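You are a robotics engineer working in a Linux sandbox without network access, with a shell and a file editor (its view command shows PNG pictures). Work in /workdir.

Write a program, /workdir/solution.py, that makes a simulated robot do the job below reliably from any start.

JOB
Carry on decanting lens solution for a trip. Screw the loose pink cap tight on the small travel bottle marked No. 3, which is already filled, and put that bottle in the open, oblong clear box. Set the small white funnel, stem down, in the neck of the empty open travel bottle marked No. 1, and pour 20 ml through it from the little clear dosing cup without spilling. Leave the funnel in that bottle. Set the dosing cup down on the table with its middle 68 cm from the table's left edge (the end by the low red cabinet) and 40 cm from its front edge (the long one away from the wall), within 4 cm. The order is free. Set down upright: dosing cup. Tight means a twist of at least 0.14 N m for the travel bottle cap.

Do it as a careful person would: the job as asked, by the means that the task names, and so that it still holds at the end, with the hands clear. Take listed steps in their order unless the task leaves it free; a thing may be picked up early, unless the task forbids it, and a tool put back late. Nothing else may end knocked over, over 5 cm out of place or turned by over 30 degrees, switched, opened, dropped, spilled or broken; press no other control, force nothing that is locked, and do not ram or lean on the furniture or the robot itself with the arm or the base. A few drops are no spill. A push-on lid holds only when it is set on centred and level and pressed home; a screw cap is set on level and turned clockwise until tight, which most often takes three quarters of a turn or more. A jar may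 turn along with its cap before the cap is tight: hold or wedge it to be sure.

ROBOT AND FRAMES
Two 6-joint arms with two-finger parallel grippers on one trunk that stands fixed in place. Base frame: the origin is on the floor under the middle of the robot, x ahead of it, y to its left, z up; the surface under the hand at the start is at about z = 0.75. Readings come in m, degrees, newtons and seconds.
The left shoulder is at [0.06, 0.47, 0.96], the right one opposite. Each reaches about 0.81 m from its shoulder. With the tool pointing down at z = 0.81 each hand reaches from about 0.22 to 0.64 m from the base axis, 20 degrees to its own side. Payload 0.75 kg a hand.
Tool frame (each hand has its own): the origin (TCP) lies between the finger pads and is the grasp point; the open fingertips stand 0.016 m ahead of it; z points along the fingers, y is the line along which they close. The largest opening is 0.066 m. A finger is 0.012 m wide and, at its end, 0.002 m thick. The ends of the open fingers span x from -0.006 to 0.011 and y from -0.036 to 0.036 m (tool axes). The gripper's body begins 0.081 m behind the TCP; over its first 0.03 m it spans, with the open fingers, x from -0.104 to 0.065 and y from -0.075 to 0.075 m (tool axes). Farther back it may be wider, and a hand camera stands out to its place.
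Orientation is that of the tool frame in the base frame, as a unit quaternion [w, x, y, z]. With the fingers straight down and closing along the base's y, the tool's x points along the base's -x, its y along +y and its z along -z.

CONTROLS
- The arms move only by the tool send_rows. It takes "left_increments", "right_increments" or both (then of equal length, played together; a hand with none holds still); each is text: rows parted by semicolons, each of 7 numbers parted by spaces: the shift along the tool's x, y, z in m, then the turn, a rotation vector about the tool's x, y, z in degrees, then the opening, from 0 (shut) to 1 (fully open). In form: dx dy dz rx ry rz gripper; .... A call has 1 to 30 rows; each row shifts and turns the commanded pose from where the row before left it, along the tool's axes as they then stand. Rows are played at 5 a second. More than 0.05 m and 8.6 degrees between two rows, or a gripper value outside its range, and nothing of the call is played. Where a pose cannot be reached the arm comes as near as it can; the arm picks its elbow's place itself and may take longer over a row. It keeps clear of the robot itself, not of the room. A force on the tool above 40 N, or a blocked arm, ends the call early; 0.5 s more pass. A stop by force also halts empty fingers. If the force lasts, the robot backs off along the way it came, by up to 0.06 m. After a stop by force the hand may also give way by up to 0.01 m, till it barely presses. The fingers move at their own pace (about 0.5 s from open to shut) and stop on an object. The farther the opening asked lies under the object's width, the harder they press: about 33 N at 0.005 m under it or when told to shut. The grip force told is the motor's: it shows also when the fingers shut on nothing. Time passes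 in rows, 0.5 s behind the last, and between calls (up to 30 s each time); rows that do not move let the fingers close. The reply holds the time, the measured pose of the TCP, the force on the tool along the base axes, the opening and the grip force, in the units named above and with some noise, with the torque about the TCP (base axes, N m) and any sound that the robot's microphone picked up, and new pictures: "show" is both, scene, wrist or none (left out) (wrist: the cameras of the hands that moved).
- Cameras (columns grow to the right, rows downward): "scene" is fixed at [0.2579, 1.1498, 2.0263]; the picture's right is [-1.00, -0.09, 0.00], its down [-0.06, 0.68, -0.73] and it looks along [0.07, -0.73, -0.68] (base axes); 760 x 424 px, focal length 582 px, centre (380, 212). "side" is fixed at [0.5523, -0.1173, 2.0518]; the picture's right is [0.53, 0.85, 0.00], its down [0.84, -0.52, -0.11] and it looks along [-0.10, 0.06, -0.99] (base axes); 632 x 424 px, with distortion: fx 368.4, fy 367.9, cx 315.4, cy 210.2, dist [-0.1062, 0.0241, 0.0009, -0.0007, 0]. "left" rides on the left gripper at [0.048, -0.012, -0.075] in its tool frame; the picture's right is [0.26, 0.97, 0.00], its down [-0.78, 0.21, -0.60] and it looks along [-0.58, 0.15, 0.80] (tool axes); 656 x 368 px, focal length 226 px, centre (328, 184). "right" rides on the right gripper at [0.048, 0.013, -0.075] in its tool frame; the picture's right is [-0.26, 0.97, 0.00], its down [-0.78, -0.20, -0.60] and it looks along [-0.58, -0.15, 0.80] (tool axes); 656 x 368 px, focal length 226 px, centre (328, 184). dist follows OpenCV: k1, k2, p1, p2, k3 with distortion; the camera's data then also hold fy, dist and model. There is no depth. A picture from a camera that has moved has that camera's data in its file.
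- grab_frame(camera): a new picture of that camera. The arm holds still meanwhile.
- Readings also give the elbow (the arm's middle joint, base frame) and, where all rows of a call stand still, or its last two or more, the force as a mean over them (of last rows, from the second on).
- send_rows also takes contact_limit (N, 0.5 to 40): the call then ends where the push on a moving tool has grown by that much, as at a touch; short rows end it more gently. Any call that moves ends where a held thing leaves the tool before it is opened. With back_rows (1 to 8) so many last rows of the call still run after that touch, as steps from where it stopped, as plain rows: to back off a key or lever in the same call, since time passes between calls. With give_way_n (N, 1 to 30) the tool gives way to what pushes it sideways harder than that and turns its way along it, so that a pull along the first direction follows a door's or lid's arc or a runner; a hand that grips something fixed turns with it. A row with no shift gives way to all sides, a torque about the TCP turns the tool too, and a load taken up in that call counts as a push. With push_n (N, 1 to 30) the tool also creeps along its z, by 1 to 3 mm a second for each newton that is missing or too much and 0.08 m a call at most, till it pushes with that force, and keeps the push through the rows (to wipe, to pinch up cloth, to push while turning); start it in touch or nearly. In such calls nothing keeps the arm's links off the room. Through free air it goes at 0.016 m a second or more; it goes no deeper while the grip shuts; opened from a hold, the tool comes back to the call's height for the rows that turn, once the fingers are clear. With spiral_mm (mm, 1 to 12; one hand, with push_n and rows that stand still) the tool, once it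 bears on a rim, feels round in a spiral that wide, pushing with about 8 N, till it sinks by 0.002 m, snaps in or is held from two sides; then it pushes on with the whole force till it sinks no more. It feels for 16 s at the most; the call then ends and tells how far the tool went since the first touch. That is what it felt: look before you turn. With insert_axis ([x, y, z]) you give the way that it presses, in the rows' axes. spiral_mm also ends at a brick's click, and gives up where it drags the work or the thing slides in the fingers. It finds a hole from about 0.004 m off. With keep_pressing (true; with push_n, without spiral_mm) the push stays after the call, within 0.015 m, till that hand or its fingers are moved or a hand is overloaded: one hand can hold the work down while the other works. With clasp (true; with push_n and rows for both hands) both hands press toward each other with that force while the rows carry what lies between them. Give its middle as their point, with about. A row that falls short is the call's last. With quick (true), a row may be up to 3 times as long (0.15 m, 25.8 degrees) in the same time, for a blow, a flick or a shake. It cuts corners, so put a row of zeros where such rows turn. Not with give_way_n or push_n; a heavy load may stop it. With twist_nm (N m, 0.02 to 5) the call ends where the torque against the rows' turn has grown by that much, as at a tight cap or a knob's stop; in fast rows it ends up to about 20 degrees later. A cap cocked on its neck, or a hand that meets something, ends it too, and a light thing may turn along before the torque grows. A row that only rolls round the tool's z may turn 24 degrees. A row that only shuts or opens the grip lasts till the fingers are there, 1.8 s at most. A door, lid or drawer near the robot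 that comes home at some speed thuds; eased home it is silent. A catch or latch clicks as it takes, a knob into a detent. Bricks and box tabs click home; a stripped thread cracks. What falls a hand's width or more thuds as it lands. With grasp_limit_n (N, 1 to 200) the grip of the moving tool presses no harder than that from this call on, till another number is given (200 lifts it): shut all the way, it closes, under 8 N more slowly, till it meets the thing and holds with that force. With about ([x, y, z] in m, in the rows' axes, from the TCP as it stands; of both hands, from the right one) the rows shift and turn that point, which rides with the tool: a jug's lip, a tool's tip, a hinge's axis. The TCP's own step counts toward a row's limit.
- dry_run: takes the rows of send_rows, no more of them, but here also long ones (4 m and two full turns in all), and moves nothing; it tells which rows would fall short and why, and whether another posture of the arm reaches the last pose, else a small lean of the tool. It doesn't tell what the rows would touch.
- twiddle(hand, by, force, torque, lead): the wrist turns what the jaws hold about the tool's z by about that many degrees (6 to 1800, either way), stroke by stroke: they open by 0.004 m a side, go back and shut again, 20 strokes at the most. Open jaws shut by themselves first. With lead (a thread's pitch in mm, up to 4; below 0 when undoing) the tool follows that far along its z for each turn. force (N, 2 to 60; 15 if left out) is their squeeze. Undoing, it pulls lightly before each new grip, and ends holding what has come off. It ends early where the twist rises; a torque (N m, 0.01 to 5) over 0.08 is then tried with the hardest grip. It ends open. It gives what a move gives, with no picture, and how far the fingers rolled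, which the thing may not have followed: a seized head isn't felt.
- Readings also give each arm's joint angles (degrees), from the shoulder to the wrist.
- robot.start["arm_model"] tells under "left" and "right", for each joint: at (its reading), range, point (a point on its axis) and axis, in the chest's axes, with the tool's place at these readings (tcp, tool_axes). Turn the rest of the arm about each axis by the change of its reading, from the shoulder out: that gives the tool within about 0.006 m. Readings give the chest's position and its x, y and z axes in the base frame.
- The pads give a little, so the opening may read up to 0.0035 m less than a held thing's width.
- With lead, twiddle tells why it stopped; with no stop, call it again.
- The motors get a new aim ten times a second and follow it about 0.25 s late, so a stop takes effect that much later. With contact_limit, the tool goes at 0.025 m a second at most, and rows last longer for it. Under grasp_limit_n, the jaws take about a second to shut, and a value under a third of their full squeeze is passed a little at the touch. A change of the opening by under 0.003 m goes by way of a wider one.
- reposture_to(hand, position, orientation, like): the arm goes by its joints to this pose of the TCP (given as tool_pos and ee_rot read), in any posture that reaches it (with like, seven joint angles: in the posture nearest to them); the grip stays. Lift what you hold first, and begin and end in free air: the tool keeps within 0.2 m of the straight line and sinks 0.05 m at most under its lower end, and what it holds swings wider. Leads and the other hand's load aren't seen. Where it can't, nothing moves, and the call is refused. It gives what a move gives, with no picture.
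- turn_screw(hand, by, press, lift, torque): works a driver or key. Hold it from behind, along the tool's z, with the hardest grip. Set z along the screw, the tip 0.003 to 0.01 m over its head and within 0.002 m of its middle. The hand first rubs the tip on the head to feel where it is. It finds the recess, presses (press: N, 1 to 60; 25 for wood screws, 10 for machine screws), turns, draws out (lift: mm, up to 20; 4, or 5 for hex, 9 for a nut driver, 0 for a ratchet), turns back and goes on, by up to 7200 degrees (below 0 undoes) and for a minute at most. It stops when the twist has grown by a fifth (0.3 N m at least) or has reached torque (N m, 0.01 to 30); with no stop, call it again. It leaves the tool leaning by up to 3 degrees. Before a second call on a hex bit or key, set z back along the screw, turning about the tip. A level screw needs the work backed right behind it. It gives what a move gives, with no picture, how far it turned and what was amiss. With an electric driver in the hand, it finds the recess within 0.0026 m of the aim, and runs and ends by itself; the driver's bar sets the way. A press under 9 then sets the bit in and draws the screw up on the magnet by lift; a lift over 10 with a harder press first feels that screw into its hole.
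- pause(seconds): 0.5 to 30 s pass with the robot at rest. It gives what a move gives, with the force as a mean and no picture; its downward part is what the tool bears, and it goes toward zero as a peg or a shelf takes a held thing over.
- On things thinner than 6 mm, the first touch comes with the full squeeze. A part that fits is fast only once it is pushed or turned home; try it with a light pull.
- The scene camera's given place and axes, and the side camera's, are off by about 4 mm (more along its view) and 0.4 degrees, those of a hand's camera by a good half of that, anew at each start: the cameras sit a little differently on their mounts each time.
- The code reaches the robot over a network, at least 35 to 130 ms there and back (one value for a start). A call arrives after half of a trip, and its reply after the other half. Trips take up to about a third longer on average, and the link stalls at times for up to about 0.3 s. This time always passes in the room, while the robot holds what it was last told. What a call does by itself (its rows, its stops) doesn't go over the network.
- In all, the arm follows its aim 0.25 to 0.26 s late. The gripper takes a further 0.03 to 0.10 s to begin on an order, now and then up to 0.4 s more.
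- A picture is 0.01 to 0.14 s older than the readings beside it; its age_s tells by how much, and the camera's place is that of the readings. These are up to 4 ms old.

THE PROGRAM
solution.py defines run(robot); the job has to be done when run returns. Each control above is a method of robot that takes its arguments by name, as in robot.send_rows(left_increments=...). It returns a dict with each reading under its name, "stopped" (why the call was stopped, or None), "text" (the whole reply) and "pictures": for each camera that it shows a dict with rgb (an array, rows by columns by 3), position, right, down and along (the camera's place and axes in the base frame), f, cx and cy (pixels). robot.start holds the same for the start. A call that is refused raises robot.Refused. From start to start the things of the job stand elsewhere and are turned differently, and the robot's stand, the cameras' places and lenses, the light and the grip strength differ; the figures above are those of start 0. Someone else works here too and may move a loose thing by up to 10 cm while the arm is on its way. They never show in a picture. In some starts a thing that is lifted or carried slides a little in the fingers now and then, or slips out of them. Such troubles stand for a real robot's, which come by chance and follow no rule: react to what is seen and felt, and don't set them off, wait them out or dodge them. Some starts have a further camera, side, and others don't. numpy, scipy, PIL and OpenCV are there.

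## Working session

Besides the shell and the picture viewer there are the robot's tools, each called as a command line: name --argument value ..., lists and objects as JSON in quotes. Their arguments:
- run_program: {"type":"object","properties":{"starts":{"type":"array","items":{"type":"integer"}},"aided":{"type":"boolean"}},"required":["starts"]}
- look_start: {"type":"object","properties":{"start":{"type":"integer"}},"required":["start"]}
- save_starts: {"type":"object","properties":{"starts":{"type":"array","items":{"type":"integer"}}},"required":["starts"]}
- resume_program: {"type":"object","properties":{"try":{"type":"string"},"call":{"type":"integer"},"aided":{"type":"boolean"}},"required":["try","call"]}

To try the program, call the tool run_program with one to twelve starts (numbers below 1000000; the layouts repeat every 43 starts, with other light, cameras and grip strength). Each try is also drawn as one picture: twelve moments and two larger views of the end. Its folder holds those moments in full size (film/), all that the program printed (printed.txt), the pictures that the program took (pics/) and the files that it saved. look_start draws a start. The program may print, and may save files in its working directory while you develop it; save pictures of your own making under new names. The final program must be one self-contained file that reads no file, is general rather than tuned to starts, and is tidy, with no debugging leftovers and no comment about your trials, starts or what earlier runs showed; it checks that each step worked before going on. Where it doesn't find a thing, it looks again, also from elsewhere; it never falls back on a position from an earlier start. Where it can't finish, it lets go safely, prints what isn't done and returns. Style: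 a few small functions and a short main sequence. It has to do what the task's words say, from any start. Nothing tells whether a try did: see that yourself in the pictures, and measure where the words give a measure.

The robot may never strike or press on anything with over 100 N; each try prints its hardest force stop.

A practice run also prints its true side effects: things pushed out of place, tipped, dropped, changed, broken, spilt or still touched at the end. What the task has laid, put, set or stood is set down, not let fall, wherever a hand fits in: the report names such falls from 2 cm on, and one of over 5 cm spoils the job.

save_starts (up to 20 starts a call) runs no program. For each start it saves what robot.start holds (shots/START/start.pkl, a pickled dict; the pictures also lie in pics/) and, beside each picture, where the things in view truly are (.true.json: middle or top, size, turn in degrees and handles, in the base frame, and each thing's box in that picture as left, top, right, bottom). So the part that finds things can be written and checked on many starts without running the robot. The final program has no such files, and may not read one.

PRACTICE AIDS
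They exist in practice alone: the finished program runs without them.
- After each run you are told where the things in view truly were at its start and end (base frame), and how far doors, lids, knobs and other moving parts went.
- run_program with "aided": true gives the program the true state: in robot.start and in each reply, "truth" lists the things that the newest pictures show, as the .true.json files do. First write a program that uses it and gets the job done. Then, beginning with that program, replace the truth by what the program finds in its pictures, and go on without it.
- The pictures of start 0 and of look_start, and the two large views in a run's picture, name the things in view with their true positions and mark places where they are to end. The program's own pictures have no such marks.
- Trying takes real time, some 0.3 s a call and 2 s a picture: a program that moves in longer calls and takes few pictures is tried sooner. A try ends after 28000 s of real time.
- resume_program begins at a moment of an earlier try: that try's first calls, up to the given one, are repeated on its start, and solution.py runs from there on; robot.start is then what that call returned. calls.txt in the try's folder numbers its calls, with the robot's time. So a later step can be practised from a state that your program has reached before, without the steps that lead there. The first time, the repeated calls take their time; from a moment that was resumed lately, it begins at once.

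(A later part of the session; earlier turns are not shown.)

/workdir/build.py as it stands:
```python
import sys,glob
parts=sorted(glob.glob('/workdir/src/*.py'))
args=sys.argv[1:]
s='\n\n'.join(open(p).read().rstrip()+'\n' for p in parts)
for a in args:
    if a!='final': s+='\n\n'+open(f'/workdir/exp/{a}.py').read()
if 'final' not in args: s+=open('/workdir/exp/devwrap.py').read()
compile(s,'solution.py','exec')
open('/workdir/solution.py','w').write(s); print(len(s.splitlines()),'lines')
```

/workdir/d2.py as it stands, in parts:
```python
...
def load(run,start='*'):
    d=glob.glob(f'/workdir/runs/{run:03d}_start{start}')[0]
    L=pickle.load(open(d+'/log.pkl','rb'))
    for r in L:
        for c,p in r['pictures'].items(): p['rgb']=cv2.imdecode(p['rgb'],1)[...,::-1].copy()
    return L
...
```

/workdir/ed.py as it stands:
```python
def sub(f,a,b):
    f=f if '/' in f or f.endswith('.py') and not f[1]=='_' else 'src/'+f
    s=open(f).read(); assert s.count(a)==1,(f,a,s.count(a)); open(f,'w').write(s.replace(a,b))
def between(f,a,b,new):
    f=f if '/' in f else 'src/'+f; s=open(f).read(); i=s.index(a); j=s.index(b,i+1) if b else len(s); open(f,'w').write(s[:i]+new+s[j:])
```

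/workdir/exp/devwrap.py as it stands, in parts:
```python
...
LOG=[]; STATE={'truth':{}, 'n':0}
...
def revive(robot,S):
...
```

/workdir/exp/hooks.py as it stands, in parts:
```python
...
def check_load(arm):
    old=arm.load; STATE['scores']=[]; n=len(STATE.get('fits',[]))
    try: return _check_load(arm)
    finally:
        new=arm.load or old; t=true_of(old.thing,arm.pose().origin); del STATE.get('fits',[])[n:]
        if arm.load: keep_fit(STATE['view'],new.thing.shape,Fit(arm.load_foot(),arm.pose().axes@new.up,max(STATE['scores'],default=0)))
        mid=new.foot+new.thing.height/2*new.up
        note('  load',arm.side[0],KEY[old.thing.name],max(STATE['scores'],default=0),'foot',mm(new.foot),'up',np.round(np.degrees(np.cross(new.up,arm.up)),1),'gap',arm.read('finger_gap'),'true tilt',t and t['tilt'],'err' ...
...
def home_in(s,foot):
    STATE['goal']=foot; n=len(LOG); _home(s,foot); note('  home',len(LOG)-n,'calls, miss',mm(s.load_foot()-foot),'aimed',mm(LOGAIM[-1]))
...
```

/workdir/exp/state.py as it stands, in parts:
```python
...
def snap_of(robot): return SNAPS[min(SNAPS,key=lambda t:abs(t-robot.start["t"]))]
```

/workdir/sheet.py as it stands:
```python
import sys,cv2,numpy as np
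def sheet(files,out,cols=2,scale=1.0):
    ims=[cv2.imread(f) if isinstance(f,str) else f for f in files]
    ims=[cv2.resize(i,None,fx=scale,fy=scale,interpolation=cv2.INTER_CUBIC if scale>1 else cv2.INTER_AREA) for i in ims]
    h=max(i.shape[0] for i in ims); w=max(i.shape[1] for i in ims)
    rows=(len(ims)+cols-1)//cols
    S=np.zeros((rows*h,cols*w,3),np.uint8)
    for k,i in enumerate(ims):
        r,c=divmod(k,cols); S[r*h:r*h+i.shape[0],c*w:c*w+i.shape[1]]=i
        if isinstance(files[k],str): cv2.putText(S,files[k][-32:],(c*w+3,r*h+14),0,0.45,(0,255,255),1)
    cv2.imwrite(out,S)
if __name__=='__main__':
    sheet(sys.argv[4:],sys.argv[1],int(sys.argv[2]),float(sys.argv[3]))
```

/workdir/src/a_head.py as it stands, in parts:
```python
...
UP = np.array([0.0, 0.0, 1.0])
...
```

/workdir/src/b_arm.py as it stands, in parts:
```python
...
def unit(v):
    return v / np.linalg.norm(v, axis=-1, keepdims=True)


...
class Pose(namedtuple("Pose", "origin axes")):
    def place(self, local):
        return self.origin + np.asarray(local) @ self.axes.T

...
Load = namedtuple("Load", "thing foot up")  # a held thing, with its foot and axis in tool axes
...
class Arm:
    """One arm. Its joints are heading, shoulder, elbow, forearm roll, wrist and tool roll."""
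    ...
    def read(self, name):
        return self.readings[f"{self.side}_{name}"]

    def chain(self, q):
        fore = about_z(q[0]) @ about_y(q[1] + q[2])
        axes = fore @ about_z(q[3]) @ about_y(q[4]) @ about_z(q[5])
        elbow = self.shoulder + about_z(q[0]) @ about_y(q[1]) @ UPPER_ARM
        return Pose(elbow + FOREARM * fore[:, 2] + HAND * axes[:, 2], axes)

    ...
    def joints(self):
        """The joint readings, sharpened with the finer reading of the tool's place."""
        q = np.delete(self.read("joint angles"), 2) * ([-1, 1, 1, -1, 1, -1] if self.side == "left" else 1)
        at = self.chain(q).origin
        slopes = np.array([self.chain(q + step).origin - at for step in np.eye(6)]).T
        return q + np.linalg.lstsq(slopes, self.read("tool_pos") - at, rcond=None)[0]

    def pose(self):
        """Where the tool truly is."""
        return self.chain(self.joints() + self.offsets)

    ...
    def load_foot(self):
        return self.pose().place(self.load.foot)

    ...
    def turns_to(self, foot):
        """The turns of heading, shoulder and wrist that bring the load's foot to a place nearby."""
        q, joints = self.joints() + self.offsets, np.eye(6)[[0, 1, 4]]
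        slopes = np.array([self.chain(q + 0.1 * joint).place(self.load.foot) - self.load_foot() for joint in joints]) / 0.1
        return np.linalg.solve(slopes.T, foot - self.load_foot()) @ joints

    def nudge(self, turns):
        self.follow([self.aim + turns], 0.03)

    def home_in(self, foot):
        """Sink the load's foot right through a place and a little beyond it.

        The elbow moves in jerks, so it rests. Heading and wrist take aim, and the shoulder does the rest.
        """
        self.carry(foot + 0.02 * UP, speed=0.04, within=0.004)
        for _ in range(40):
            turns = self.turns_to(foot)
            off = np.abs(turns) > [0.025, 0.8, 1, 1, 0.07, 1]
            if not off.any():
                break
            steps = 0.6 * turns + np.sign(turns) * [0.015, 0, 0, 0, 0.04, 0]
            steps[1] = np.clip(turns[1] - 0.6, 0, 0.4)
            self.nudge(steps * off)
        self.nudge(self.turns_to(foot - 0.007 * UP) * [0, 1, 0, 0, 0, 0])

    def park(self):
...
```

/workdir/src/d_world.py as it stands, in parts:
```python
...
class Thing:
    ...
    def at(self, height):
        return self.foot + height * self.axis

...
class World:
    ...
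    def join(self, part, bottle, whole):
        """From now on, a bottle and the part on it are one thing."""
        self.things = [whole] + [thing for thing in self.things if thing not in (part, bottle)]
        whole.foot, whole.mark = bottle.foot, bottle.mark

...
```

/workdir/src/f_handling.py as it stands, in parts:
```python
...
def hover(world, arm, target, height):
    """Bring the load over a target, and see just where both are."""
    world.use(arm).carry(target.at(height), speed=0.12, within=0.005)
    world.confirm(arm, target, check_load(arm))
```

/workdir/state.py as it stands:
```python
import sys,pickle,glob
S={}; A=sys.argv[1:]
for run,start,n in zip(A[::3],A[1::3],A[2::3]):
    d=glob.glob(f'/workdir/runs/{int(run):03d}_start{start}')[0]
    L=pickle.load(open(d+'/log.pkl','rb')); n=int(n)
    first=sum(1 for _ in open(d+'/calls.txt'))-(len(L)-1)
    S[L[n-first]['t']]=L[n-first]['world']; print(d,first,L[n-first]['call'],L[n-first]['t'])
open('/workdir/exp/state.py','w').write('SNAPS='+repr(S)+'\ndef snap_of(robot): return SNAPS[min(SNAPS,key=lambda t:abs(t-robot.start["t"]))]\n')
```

View /workdir/o.jpg

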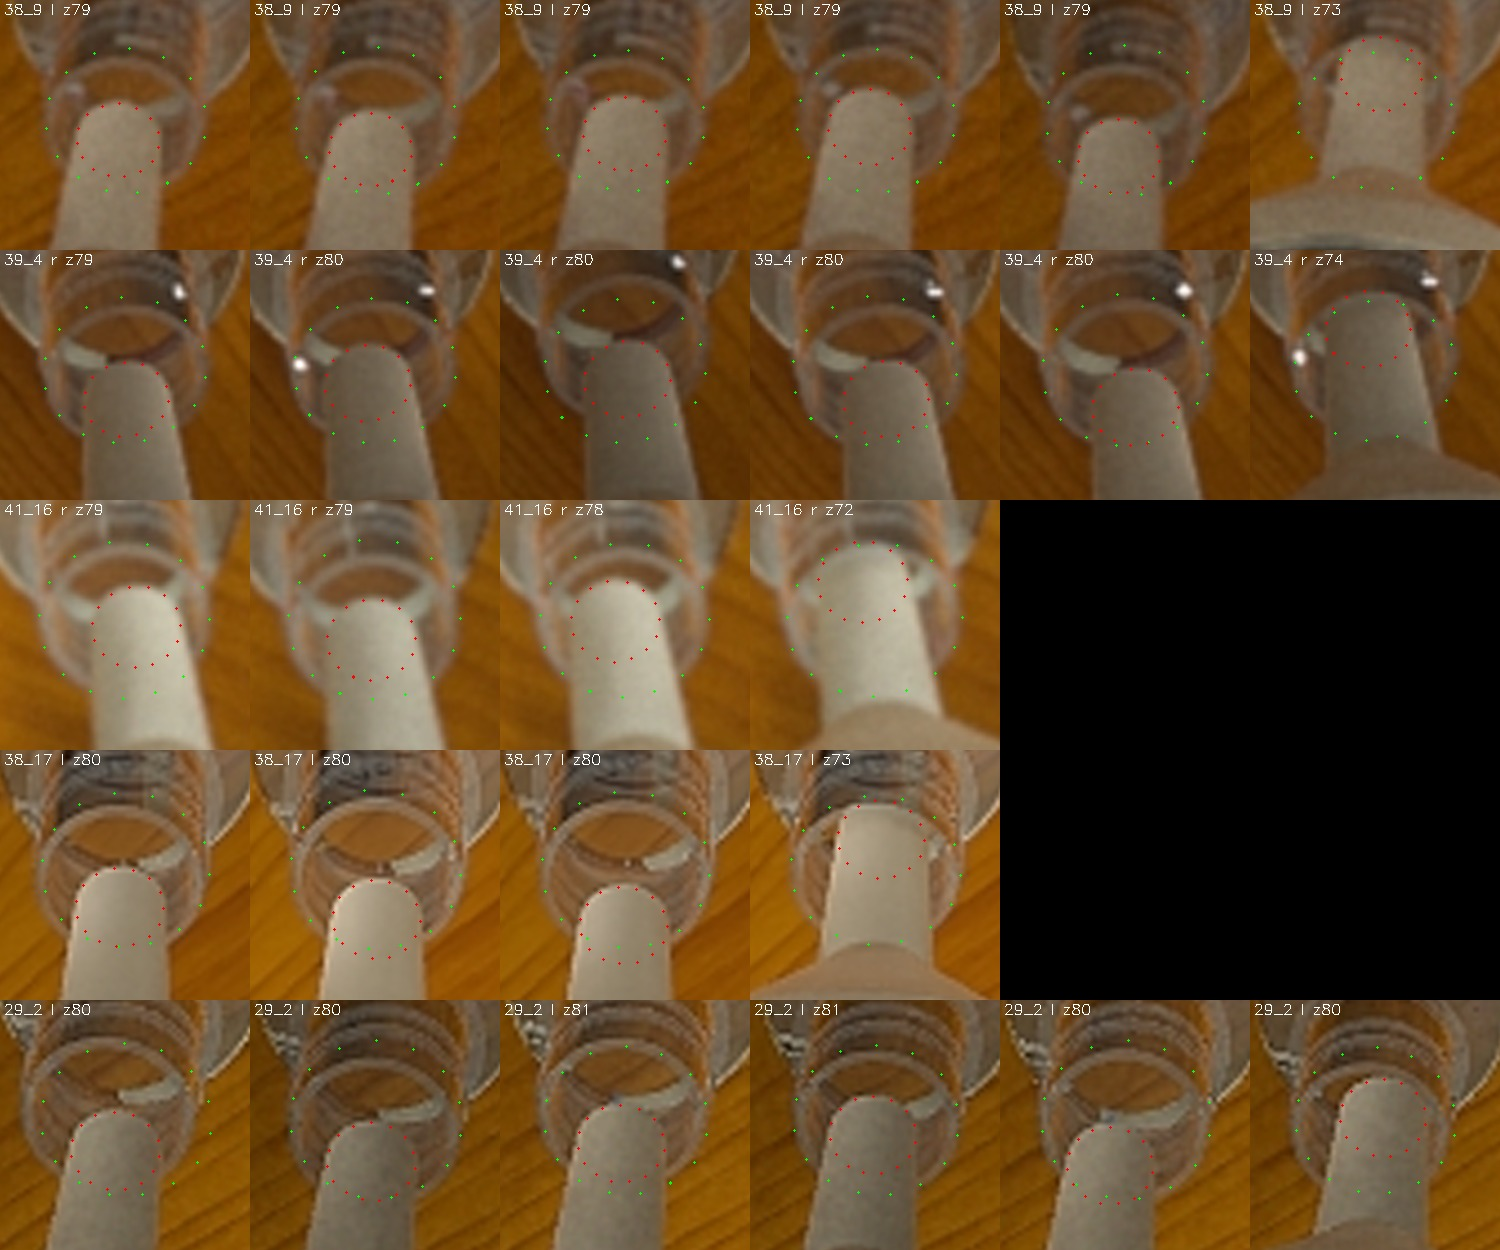

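```bash
cd /workdir && for r in "38 9" "38 17" "41 16" "39 4"; do set -- $r; awk '/seat_funnel/{f=1} f&&/home/{print prev; exit} {prev=$0}' runs/0$1_start$2/dev.txt | cut -c1-60; done; grep -c . runs/041_start16/calls.txt runs/039_start4/calls.txt; cat > exp/e19.py <<'E'
def run(robot):
    w=revive(robot,snap_of(robot)); arm=[a for a in w.arms if a.load][0]; bottle=w.empty; out=[]
    for aside,side in [(a,0) for a in (2,-1,3,0,4,1,5,2,0,3,1,4)]+[(2,1),(2,-1),(2,2),(2,-2)]:
        try:
            hover(w,arm,bottle,0.1); x=unit(arm.pose().axes[:,0]*[1,1,0]); was=bottle.foot; n=len(LOG)
            arm.home_in(bottle.at(0.078)+1e-3*(aside*x+side*np.cross(UP,x))); check_load(arm); d=arm.load_foot()-bottle.foot
            out.append('%d,%d:%s z%.0f r%.1f n%d'%(aside,side,'IN' if d[2]<0.0755 else '--',d[2]*1e3,d@x*1e3,len(LOG)-n))
        except Trouble as e: out.append(str(e)); break
    print(' | '.join(out))
E
```

```text
[203 t459]   sees l b1 True [0.58] moved [ 0.4 -0.3  0.2] er
[178 t425]   sees l b1 True [0.75] moved [-0.1 -0.5 -0.1] er
[122 t759]   sees r b1 True [0.6] moved [-0.2  0.1 -0. ] err
[120 t778]   sees r b1 True [0.61] moved [-0.1  0.3 -0.1] er
runs/041_start16/calls.txt:465
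runs/039_start4/calls.txt:507
```

```bash
cd /workdir && python3 state.py 38 9 203 38 17 178 41 16 337 39 4 353 && python3 build.py common hooks state e19
```

```text
/workdir/runs/038_start9 0 send_rows 459.1
/workdir/runs/038_start17 0 send_rows 425.3
/workdir/runs/041_start16 215 send_rows 758.7
/workdir/runs/039_start4 233 send_rows 778.0
1598 lines
```

resume_program --try "038_start9" --call 203 --aided true

```text
start 9: the program ran to its end; ended at 931 s after 439 calls; force stops 0; side effects: funnel is still touched; picture: runs/044_start9/film.png
truly, at the start (base frame, m): travel bottle middle [0.448, 0.211, 0.79], turned -136.0 degrees; travel box middle [0.584, 0.164, 0.78], turned 88.0 degrees; small funnel middle [0.32, -0.029, 0.778], turned 170.0 degrees; travel bottle middle [0.422, 0.059, 0.79], turned 79.0 degrees; dosing cup middle [0.436, -0.27, 0.771], turned 71.0 degrees; table top [0.615, 0.03, 0.75], turned -90.0 degrees; travel bottle cap middle [0.33, 0.24, 0.761], turned -90.0 degrees
truly, at the end (base frame, m): travel bottle middle [0.587, 0.167, 0.794], turned 146.0 degrees; travel box middle [0.584, 0.164, 0.78], turned 88.0 degrees; small funnel middle [0.424, 0.061, 0.857], turned 178.0 degrees; travel bottle middle [0.423, 0.057, 0.789], turned 79.0 degrees; dosing cup middle [0.436, -0.27, 0.771], turned 71.0 degrees; table top [0.615, 0.03, 0.75], turned -90.0 degrees; travel bottle cap middle [0.587, 0.167, 0.827], turned -3.0 degrees; microfibre cloth middle [0.543, -0.542, 0.753], its own corners [[0.454, -0.46, 0.753], [0.46, -0.626, 0.753], [0.627, -0.622, 0.753], [0.621, -0.456, 0.753]], 100% lying open; travel bottle cap middle [0.83, 0.08, 0.761], turned -90.0 degrees; lid middle [0.83,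 -0.1, 0.768], turned -90.0 degrees
truly, parts that move: lens solution bottle flip lid turns from 0 (shut) to 150 (open) degrees: -0 at the start, -0 to -0 on the way, -0 at the end
2,0:-- z79 r2.1 n43 | -1,0:-- z79 r-0.9 n25 | 3,0:IN z71 r3.2 n18 | 0,0:-- z79 r-1.3 n25 | 4,0:-- z79 r3.0 n31 | 1,0:IN z73 r0.6 n9 | 5,0:-- z79 r2.7 n43 | 2,0:-- z79 r-1.1 n33 | 0,0:-- z79 r-1.8 n11 | 3,0:-- z79 r2.1 n15 | 1,0:IN z70 r0.9 n12 | 4,0:-- z79 r3.7 n43 | 2,1:-- z78 r1.8 n11 | 2,-1:-- z78 r0.9 n15 | 2,2:-- z78 r0.1 n43 | 2,-2:-- z78 r2.0 n12
```

resume_program --try "038_start17" --call 178 --aided true

```text
start 17: the program ran to its end; ended at 951 s after 465 calls; force stops 0; side effects: funnel is still touched; picture: runs/045_start17/film.png
truly, at the start (base frame, m): travel bottle middle [0.492, 0.195, 0.79], turned 52.0 degrees; travel box middle [0.596, 0.114, 0.78], turned -85.0 degrees; small funnel middle [0.271, 0.168, 0.778], turned 138.0 degrees; travel bottle middle [0.438, 0.004, 0.79], turned 44.0 degrees; dosing cup middle [0.485, -0.305, 0.771], turned 146.0 degrees; table top [0.615, 0.03, 0.75], turned -90.0 degrees; travel bottle cap middle [0.33, 0.24, 0.761], turned -90.0 degrees
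truly, at the end (base frame, m): travel bottle middle [0.601, 0.116, 0.794], turned -30.0 degrees; travel box middle [0.596, 0.114, 0.78], turned -85.0 degrees; small funnel middle [0.44, 0.004, 0.858], turned 135.0 degrees; travel bottle middle [0.438, 0.003, 0.79], turned 46.0 degrees; dosing cup middle [0.485, -0.305, 0.771], turned 146.0 degrees; table top [0.615, 0.03, 0.75], turned -90.0 degrees; travel bottle cap middle [0.601, 0.116, 0.827], turned -2.0 degrees; microfibre cloth middle [0.543, -0.542, 0.753], its own corners [[0.454, -0.46, 0.753], [0.461, -0.626, 0.753], [0.627, -0.622, 0.753], [0.621, -0.456, 0.753]], 100% lying open; travel bottle cap middle [0.83, 0.08, 0.761], turned -90.0 degrees; lid middle [0.83, -0.1, 0.768], turned -90.0 degrees
truly, parts that move: lens solution bottle flip lid turns from 0 (shut) to 150 (open) degrees: -0 at the start, -0 to -0 on the way, -0 at the end; kitchen scale tare button slides from 0 (shut) to 2 (open) mm: -0 at the start, -0 to -0 on the way, -0 at the end
2,0:IN z75 r0.1 n30 | -1,0:-- z82 r-3.3 n17 | 3,0:IN z72 r4.5 n25 | 0,0:-- z82 r-1.9 n17 | 4,0:-- z82 r-1.4 n41 | 1,0:-- z80 r-1.6 n17 | 5,0:-- z80 r3.0 n14 | 2,0:-- z79 r2.1 n30 | 0,0:IN z71 r1.8 n19 | 3,0:-- z79 r1.7 n43 | 1,0:IN z72 r1.8 n15 | 4,0:-- z79 r1.8 n16 | 2,1:-- z79 r1.9 n16 | 2,-1:-- z79 r2.0 n34 | 2,2:-- z79 r1.5 n40 | 2,-2:-- z79 r1.3 n41
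```

resume_program --try "041_start16" --call 337 --aided true

```text
start 16: the program ran to its end; ended at 896 s after 125 calls; force stops 0; side effects: funnel is still touched; picture: runs/046_start16/film.png
truly, at the start (base frame, m): travel bottle middle [0.48, 0.147, 0.79], turned 92.0 degrees; travel box middle [0.661, -0.143, 0.78], turned 99.0 degrees; small funnel middle [0.226, -0.092, 0.778], turned 44.0 degrees; travel bottle middle [0.453, -0.138, 0.79], turned -43.0 degrees; dosing cup middle [0.51, -0.268, 0.771], turned 53.0 degrees; table top [0.615, -0.12, 0.75], turned -90.0 degrees; travel bottle cap middle [0.33, 0.09, 0.761], turned -90.0 degrees
truly, at the end (base frame, m): travel bottle middle [0.663, -0.146, 0.794], turned -47.0 degrees; travel box middle [0.658, -0.144, 0.78], turned 101.0 degrees; small funnel middle [0.458, -0.14, 0.88], turned -13.0 degrees; travel bottle middle [0.453, -0.138, 0.79], turned -42.0 degrees; dosing cup middle [0.51, -0.268, 0.771], turned 53.0 degrees; table top [0.615, -0.12, 0.75], turned -90.0 degrees; travel bottle cap middle [0.663, -0.146, 0.827], turned -45.0 degrees; travel bottle cap middle [0.83, -0.07, 0.761], turned -90.0 degrees; lid middle [0.83, -0.25, 0.768], turned -90.0 degrees
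2,0:-- z78 r3.5 n19 | -1,0:IN z70 r1.5 n15 | 3,0:-- z79 r15.6 n18 | 0,0:-- z77 r-0.6 n21 | 4,0:-- z78 r3.7 n34 | bottle No. 1 is not where it should be
```

resume_program --try "039_start4" --call 353 --aided true

```text
start 4: the program ran to its end; ended at 1279 s after 450 calls; force stops 0; side effects: funnel is still touched; picture: runs/047_start4/film.png
truly, at the start (base frame, m): travel bottle middle [0.421, 0.036, 0.79], turned -6.0 degrees; travel box middle [0.611, 0.094, 0.78], turned -60.0 degrees; small funnel middle [0.342, 0.0, 0.778], turned -30.0 degrees; travel bottle middle [0.289, 0.073, 0.79], turned 78.0 degrees; dosing cup middle [0.381, -0.372, 0.771], turned -173.0 degrees; table top [0.565, -0.02, 0.75], turned -90.0 degrees; travel bottle cap middle [0.28, 0.19, 0.761], turned -90.0 degrees
truly, at the end (base frame, m): travel bottle middle [0.4, 0.115, 0.79], turned -2.0 degrees; travel box middle [0.611, 0.094, 0.78], turned -60.0 degrees; small funnel middle [0.287, 0.072, 0.857], turned -95.0 degrees; travel bottle middle [0.29, 0.071, 0.79], turned 79.0 degrees; dosing cup middle [0.381, -0.372, 0.771], turned -173.0 degrees; table top [0.565, -0.02, 0.75], turned -90.0 degrees; travel bottle cap middle [0.28, 0.19, 0.761], turned -90.0 degrees
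truly, parts that move: lens solution bottle flip lid turns from 0 (shut) to 150 (open) degrees: -0 at the start, -0 to -0 on the way, -0 at the end; kitchen scale tare button slides from 0 (shut) to 2 (open) mm: -0 at the start, -0 to -0 on the way, -0 at the end
2,0:-- z78 r2.8 n17 | -1,0:-- z80 r-2.3 n38 | 3,0:-- z78 r3.0 n26 | 0,0:-- z81 r-0.5 n11 | 4,0:-- z81 r3.3 n27 | 1,0:IN z74 r1.3 n20 | 5,0:-- z81 r5.2 n17 | 2,0:-- z79 r0.0 n43 | 0,0:IN z71 r1.2 n14 | 3,0:-- z79 r1.0 n17 | 1,0:-- z79 r-0.8 n27 | 4,0:-- z79 r3.0 n24 | 2,1:-- z79 r2.6 n43 | 2,-1:-- z79 r1.1 n18 | 2,2:-- z79 r1.9 n31 | 2,-2:-- z79 r1.1 n27
```

```bash
cd /workdir && cat > t49.py <<'E'
from d2 import *
import re
def arm_at(r,side):
    a=Arm.__new__(Arm); a.side=side; a.readings=r; a.shoulder=np.array([0.06, 0.47 if side == "left" else -0.47, 0.96]); a.offsets=np.array(r['arms'][side]['offsets']); return a
for run,s in ((44,9),(47,4)):
    L=load(run,s); txt=open(f'runs/{run:03d}_start{s}/dev.txt').read()
    for m,aside in list(zip(re.finditer(r'\[(\d+) t\d+\]\s+home (\d+)',txt),(2,-1,3,0,4,1,5,2,0,3,1,4)))[:12]:
        c=int(m[1]); W=L[c-1]['world']; side=[k for k in W['arms'] if W['arms'][k]['load']][0]; ld=W['arms'][side]['load']; out=[]
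        for k in (c-3,c-2,c-1,c):
            a=arm_at(L[k],side); a.load=Load(None,np.array(ld[1]),np.array(ld[2])); x=unit(a.pose().axes[:,0]*[1,1,0]); d=a.load_foot()-W['feet']['empty'][0]
            sl=a.chain(a.joints()+a.offsets+[0,.1,0,0,0,0]).place(ld[1])-a.load_foot(); p=d+sl*(0.079-d[2])/sl[2]
            out.append('z%.1f r%.1f s%.1f'%(d[2]*1e3,p@x*1e3-aside,p@np.cross(UP,x)*1e3))
        dq=arm_at(L[c],side).joints()-arm_at(L[c-1],side).joints()
        print(run,m[2],' | '.join(out),np.round(dq,2))
E
python3 t49.py 2>&1 | head -30
```

```text
44 42 z80.4 r0.0 s-0.7 | z80.3 r0.1 s-0.6 | z80.2 r0.1 s-0.5 | z79.0 r0.3 s0.6 [-0.12  0.12 -0.01 -0.01  0.08  0.1 ]
44 24 z80.3 r-0.6 s-0.2 | z80.1 r-0.8 s0.0 | z79.7 r-0.2 s0.0 | z79.1 r0.5 s-0.2 [ 0.02  0.04 -0.01  0.01  0.19  0.  ]
44 17 z83.5 r0.4 s0.2 | z83.4 r-0.3 s-1.0 | z83.3 r-0.4 s0.1 | z71.2 r-1.0 s0.8 [-0.02  1.26  0.08 -0.21 -0.24  0.4 ]
44 24 z81.3 r-0.6 s0.4 | z81.2 r-0.6 s0.3 | z81.0 r-0.4 s-0.1 | z78.9 r-1.1 s-0.3 [ 0.02  0.27 -0.04  0.   -0.12  0.  ]
44 30 z82.0 r-0.0 s-0.5 | z81.9 r-0.1 s-0.3 | z81.9 r-0.1 s0.1 | z78.8 r-0.7 s0.5 [-0.04  0.35 -0.   -0.01 -0.15  0.  ]
44 8 z85.2 r-0.0 s-0.6 | z85.0 r-0.2 s-0.5 | z84.9 r-0.2 s0.2 | z73.7 r-0.9 s0.7 [ 0.    1.19  0.05 -0.2  -0.24  0.3 ]
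44 42 z79.7 r0.3 s0.5 | z79.6 r0.5 s0.5 | z80.0 r-0.3 s0.3 | z79.2 r-2.6 s0.5 [ 0.08  0.18 -0.   -0.4  -0.6   0.4 ]
44 32 z80.6 r0.1 s-0.5 | z80.6 r0.1 s-0.6 | z80.7 r-0.0 s0.1 | z79.2 r-2.8 s0.3 [-0.09  0.24  0.04  0.2  -0.78 -0.2 ]
44 10 z84.6 r0.9 s0.6 | z84.8 r-0.2 s0.7 | z84.8 r-0.4 s0.1 | z78.7 r-1.5 s-0.1 [ 0.01  0.75 -0.13  0.   -0.14  0.1 ]
44 14 z84.2 r-1.3 s0.0 | z84.1 r-1.6 s-0.1 | z83.6 r-0.1 s-0.0 | z79.4 r-0.7 s-0.4 [ 0.03  0.49 -0.04  0.01 -0.12  0.1 ]
44 11 z91.0 r0.4 s0.2 | z87.2 r-0.1 s0.0 | z84.7 r-0.0 s0.1 | z71.3 r-0.4 s-0.1 [ 0.06  1.43  0.01 -0.11 -0.1   0.  ]
44 42 z79.1 r-0.2 s0.8 | z79.1 r-0.2 s0.6 | z78.9 r-0.1 s0.4 | z78.7 r-0.2 s0.0 [ 0.11  0.03 -0.02 -0.2  -0.02  0.  ]
47 16 z84.5 r-0.8 s0.4 | z84.1 r-0.7 s0.0 | z83.9 r-0.4 s0.0 | z78.5 r0.5 s-0.4 [0.03 0.5  0.   0.01 0.24 0.  ]
47 37 z80.6 r-0.4 s0.3 | z80.7 r-0.5 s0.2 | z80.6 r-0.5 s0.1 | z80.5 r-0.7 s-0.1 [ 0.02  0.03 -0.02  0.   -0.02  0.  ]
47 25 z82.2 r-0.3 s0.7 | z82.0 r-0.2 s0.4 | z81.9 r-0.4 s-0.1 | z78.1 r-0.2 s-0.9 [ 0.1   0.33  0.07 -0.1  -0.03  0.2 ]
47 10 z83.3 r-1.0 s0.1 | z82.5 r-0.5 s0.1 | z82.1 r-0.3 s0.1 | z80.7 r0.2 s-0.2 [ 0.02  0.13 -0.04  0.01  0.16  0.1 ]
47 26 z81.2 r-0.2 s0.3 | z81.2 r-0.2 s0.3 | z81.1 r-0.2 s0.1 | z81.0 r-0.9 s-0.0 [ 0.05  0.01  0.06 -0.11 -0.23  0.1 ]
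47 19 z81.4 r-0.3 s-1.1 | z81.3 r-0.3 s-1.1 | z81.0 r-0.2 s0.1 | z74.4 r-0.8 s0.5 [-0.03  0.65  0.03 -0.01 -0.19  0.  ]
47 16 z82.7 r0.4 s-0.3 | z81.4 r0.1 s-0.2 | z81.4 r-0.1 s-0.0 | z80.2 r-2.6 s0.6 [-0.07  0.21  0.02  0.11 -0.69 -0.3 ]
47 42 z80.0 r-0.5 s-0.3 | z79.9 r-0.1 s-0.3 | z80.0 r-0.3 s-0.2 | z79.4 r-1.7 s1.5 [-0.09  0.12 -0.01 -0.32 -0.41  0.4 ]
47 13 z88.6 r-0.1 s0.8 | z86.8 r-0.2 s0.9 | z81.7 r-0.1 s0.3 | z71.7 r-0.3 s0.1 [ 0.01  0.99 -0.01  0.   -0.03  0.  ]
47 16 z81.8 r0.3 s-0.3 | z81.7 r0.3 s-0.6 | z81.7 r-0.1 s0.1 | z79.1 r-2.4 s1.0 [-0.02  0.32  0.11 -0.18 -0.81  0.2 ]
47 26 z83.2 r-0.2 s-0.5 | z83.2 r-0.3 s-0.4 | z83.2 r-0.4 s-0.2 | z78.8 r-1.8 s0.3 [-0.03  0.49  0.01 -0.09 -0.41  0.2 ]
47 23 z82.9 r-0.1 s-0.9 | z82.8 r-0.1 s-0.8 | z82.7 r-0.1 s-0.1 | z78.9 r-1.0 s0.4 [-0.06  0.42  0.01  0.09 -0.3  -0.2 ]
```

```bash
cd /workdir && cat > t50.py <<'E'
from d2 import *
import re,os
def arm_at(r,side):
    a=Arm.__new__(Arm); a.side=side; a.readings=r; a.shoulder=np.array([0.06, 0.47 if side == "left" else -0.47, 0.96]); a.offsets=np.array(r['arms'][side]['offsets']); return a
for d in sorted(glob.glob('runs/03[89]*')+glob.glob('runs/04[1-7]*')):
    L=pickle.load(open(d+'/log.pkl','rb')); txt=open(d+'/dev.txt').read()
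    for m in re.finditer(r'\[(\d+) t\d+\]\s+home (\d+).*\n.*load (\w) funnel.* z (\d+)',txt):
        c=int(m[1]); side={'l':'left','r':'right'}[m[3]]
        if int(m[4])>75: continue
        q0=arm_at(L[c-1],side).joints(); q1=arm_at(L[c],side).joints(); aim=np.array(L[c-1]['world']['arms'][side]['aim']); aim0=np.array(L[c-1]['arms'][side]['aim'])
        print(d[5:],side[0],'lag',np.round(aim0-q0,2),'dq',np.round(q1-q0,2))
E
python3 t50.py 2>&1 | head -30
```

```text
038_start1 r lag [ 0.21 -0.44 -0.32 -0.21  0.    0.26] dq [ 0.08  1.01 -0.   -0.4  -0.2   0.5 ]
038_start10 r lag [ 0.09 -0.6  -0.2   0.09  0.24 -0.12] dq [ 0.03  0.93  0.03 -0.11 -0.09  0.2 ]
038_start11 r lag [-0.09 -0.41 -0.43 -0.   -0.14  0.16] dq [-0.13  1.09  0.01  0.09 -0.19 -0.2 ]
038_start12 l lag [-0.09 -0.68 -0.32  0.1  -0.3  -0.52] dq [ 0.04  0.93  0.07  0.01 -0.36 -0.5 ]
038_start17 l lag [ 0.21 -0.34 -0.35  0.   -0.27  0.03] dq [ 0.06  1.24  0.02 -0.01 -0.3   0.2 ]
038_start5 r lag [ 0.06  0.14 -0.11  0.1  -0.45 -0.27] dq [-0.05  1.95  0.06  0.49 -0.18 -0.8 ]
038_start6 r lag [-0.21 -0.53 -0.05  0.19 -0.53 -0.29] dq [-0.05  1.11  0.    0.19 -0.3  -0.3 ]
038_start7 r lag [-0.13 -0.41 -0.02 -0.21 -0.49  0.29] dq [-0.05  1.    0.03 -0.31 -0.18  0.4 ]
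038_start9 l lag [-0.11 -0.57 -0.56  0.1  -0.26 -0.37] dq [ 0.02  0.91 -0.04 -0.1  -0.06  0.  ]
039_start4 r lag [-0.08 -0.94 -0.03 -0.21  0.06  0.13] dq [-0.    0.42  0.09 -0.    0.02  0.  ]
041_start16 r lag [-0.03 -0.45 -0.28 -0.3  -0.32  0.44] dq [-0.03  1.04 -0.04 -0.21 -0.13  0.2 ]
042_start14 l lag [-0.02 -0.1  -0.03 -0.11 -0.37 -0.11] dq [-0.02  1.65  0.02 -0.    0.03  0.  ]
043_start15 l lag [-0.01 -0.41 -0.25 -0.19  0.11  0.18] dq [-0.05  1.34 -0.02 -0.39  0.04  0.6 ]
044_start9 l lag [-0.   -0.4  -0.31 -0.49 -0.25  0.64] dq [-0.02  1.26  0.08 -0.21 -0.24  0.4 ]
044_start9 l lag [-0.09 -0.4  -0.38 -0.2  -0.31  0.39] dq [ 0.    1.19  0.05 -0.2  -0.24  0.3 ]
044_start9 l lag [ 0.23 -0.07 -0.58 -0.2  -0.08  0.25] dq [ 0.06  1.43  0.01 -0.11 -0.1   0.  ]
045_start17 l lag [-0.07 -0.78 -0.08  0.3  -0.05 -0.44] dq [0.01 1.06 0.03 0.1  0.24 0.  ]
045_start17 l lag [-0.11 -0.75 -0.23 -0.1   0.2   0.13] dq [-0.03  0.95 -0.03  0.09  0.36 -0.1 ]
045_start17 l lag [ 0.   -0.84 -0.3  -0.31 -0.1   0.43] dq [-0.01  0.88 -0.04 -0.1   0.18  0.  ]
046_start16 r lag [-0.17 -0.23 -0.28  0.01  0.22  0.14] dq [-0.05  1.43  0.02 -0.39  0.11  0.6 ]
047_start4 r lag [-0.03 -0.77 -0.02 -0.09 -0.35  0.2 ] dq [-0.03  0.65  0.03 -0.01 -0.19  0.  ]
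047_start4 r lag [ 0.17 -0.23 -0.27 -0.2  -0.17  0.49] dq [ 0.01  0.99 -0.01  0.   -0.03  0.  ]
```

```bash
cd /workdir && python3 - <<'E'
from ed import *
sub('src/b_arm.py','''        self.nudge(self.turns_to(foot - 0.007 * UP) * [0, 1, 0, 0, 0, 0])
''','''        turns = (self.joints() - self.aim) * [1, 0, 0, 1, 1, 1]  # or these joints would creep on toward their aims
        self.nudge(turns + self.turns_to(foot - 0.007 * UP) * [0, 1, 0, 0, 0, 0])
''')
sub('src/b_arm.py','[0.025, 0.8, 1, 1, 0.07, 1]','[0.025, 1.0, 1, 1, 0.07, 1]')
sub('src/b_arm.py','np.clip(turns[1] - 0.6, 0, 0.4)','np.clip(turns[1] - 0.8, 0, 0.3)')
sub('exp/e19.py','[(a,0) for a in (2,-1,3,0,4,1,5,2,0,3,1,4)]+[(2,1),(2,-1),(2,2),(2,-2)]','[(a,0) for a in (1,0,2,1,0,2,1,0,1,1)]')
E
python3 build.py common hooks state e19
```

```text
1599 lines
```

resume_program --try "038_start9" --call 203 --aided true

```text
start 9: the program ran to its end; ended at 745 s after 268 calls; force stops 0; side effects: funnel is still touched; picture: runs/048_start9/film.png
truly, at the start (base frame, m): travel bottle middle [0.448, 0.211, 0.79], turned -136.0 degrees; travel box middle [0.584, 0.164, 0.78], turned 88.0 degrees; small funnel middle [0.32, -0.029, 0.778], turned 170.0 degrees; travel bottle middle [0.422, 0.059, 0.79], turned 79.0 degrees; dosing cup middle [0.436, -0.27, 0.771], turned 71.0 degrees; table top [0.615, 0.03, 0.75], turned -90.0 degrees; travel bottle cap middle [0.33, 0.24, 0.761], turned -90.0 degrees
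truly, at the end (base frame, m): travel bottle middle [0.587, 0.167, 0.794], turned 146.0 degrees; travel box middle [0.584, 0.164, 0.78], turned 88.0 degrees; small funnel middle [0.42, 0.061, 0.852], turned -178.0 degrees; travel bottle middle [0.421, 0.06, 0.79], turned 79.0 degrees; dosing cup middle [0.436, -0.27, 0.771], turned 71.0 degrees; table top [0.615, 0.03, 0.75], turned -90.0 degrees; travel bottle cap middle [0.587, 0.167, 0.827], turned -3.0 degrees; microfibre cloth middle [0.543, -0.542, 0.753], its own corners [[0.454, -0.46, 0.753], [0.46, -0.626, 0.753], [0.627, -0.622, 0.753], [0.621, -0.456, 0.753]], 100% lying open; travel bottle cap middle [0.83, 0.08, 0.761], turned -90.0 degrees
1,0:IN z72 r1.6 n17 | 0,0:IN z73 r1.4 n38 | 2,0:-- z79 r2.8 n15 | 1,0:IN z72 r2.0 n29 | 0,0:IN z73 r0.6 n24 | 2,0:-- z79 r1.8 n35 | 1,0:-- z78 r-0.6 n41 | 0,0:-- z79 r-1.2 n9 | 1,0:-- z79 r0.6 n11 | 1,0:IN z73 r2.1 n17
```

resume_program --try "038_start17" --call 178 --aided true

```text
start 17: the program ran to its end; ended at 641 s after 183 calls; force stops 0; side effects: funnel is still touched; picture: runs/049_start17/film.png
truly, at the start (base frame, m): travel bottle middle [0.492, 0.195, 0.79], turned 52.0 degrees; travel box middle [0.596, 0.114, 0.78], turned -85.0 degrees; small funnel middle [0.271, 0.168, 0.778], turned 138.0 degrees; travel bottle middle [0.438, 0.004, 0.79], turned 44.0 degrees; dosing cup middle [0.485, -0.305, 0.771], turned 146.0 degrees; table top [0.615, 0.03, 0.75], turned -90.0 degrees; travel bottle cap middle [0.33, 0.24, 0.761], turned -90.0 degrees
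truly, at the end (base frame, m): travel bottle middle [0.601, 0.116, 0.794], turned -30.0 degrees; travel box middle [0.596, 0.114, 0.78], turned -85.0 degrees; small funnel middle [0.438, 0.003, 0.857], turned 134.0 degrees; travel bottle middle [0.438, 0.002, 0.789], turned 44.0 degrees; dosing cup middle [0.485, -0.305, 0.771], turned 146.0 degrees; table top [0.615, 0.03, 0.75], turned -90.0 degrees; travel bottle cap middle [0.601, 0.116, 0.827], turned -2.0 degrees; microfibre cloth middle [0.543, -0.542, 0.753], its own corners [[0.454, -0.46, 0.753], [0.461, -0.626, 0.753], [0.627, -0.622, 0.753], [0.621, -0.456, 0.753]], 100% lying open; travel bottle cap middle [0.83, 0.08, 0.761], turned -90.0 degrees; lid middle [0.83, -0.1, 0.768], turned -90.0 degrees
1,0:-- z82 r-1.1 n12 | 0,0:-- z82 r-2.4 n15 | 2,0:-- z82 r-0.9 n6 | 1,0:-- z79 r0.8 n18 | 0,0:-- z82 r-2.2 n11 | 2,0:IN z73 r1.3 n17 | 1,0:-- z83 r-1.7 n6 | 0,0:-- z82 r-1.9 n25 | 1,0:IN z75 r1.2 n22 | 1,0:-- z79 r-0.1 n19
```

resume_program --try "039_start4" --call 353 --aided true

```text
start 4: the program ran to its end; ended at 796 s after 17 calls; force stops 0; side effects: funnel is still touched; picture: runs/050_start4/film.png
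truly, at the start (base frame, m): travel bottle middle [0.421, 0.036, 0.79], turned -6.0 degrees; travel box middle [0.611, 0.094, 0.78], turned -60.0 degrees; small funnel middle [0.342, 0.0, 0.778], turned -30.0 degrees; travel bottle middle [0.289, 0.073, 0.79], turned 78.0 degrees; dosing cup middle [0.381, -0.372, 0.771], turned -173.0 degrees; table top [0.565, -0.02, 0.75], turned -90.0 degrees; travel bottle cap middle [0.28, 0.19, 0.761], turned -90.0 degrees
truly, at the end (base frame, m): travel bottle middle [0.4, 0.115, 0.79], turned -2.0 degrees; travel box middle [0.611, 0.094, 0.78], turned -60.0 degrees; small funnel middle [0.292, 0.08, 0.854], turned -86.0 degrees; travel bottle middle [0.293, 0.081, 0.791], turned 78.0 degrees; dosing cup middle [0.381, -0.372, 0.771], turned -173.0 degrees; table top [0.565, -0.02, 0.75], turned -90.0 degrees; travel bottle cap middle [0.28, 0.19, 0.761], turned -90.0 degrees
1,0:-- z78 r-19.6 n12 | the right arm cannot reach [0.29 0.07 0.85]
```

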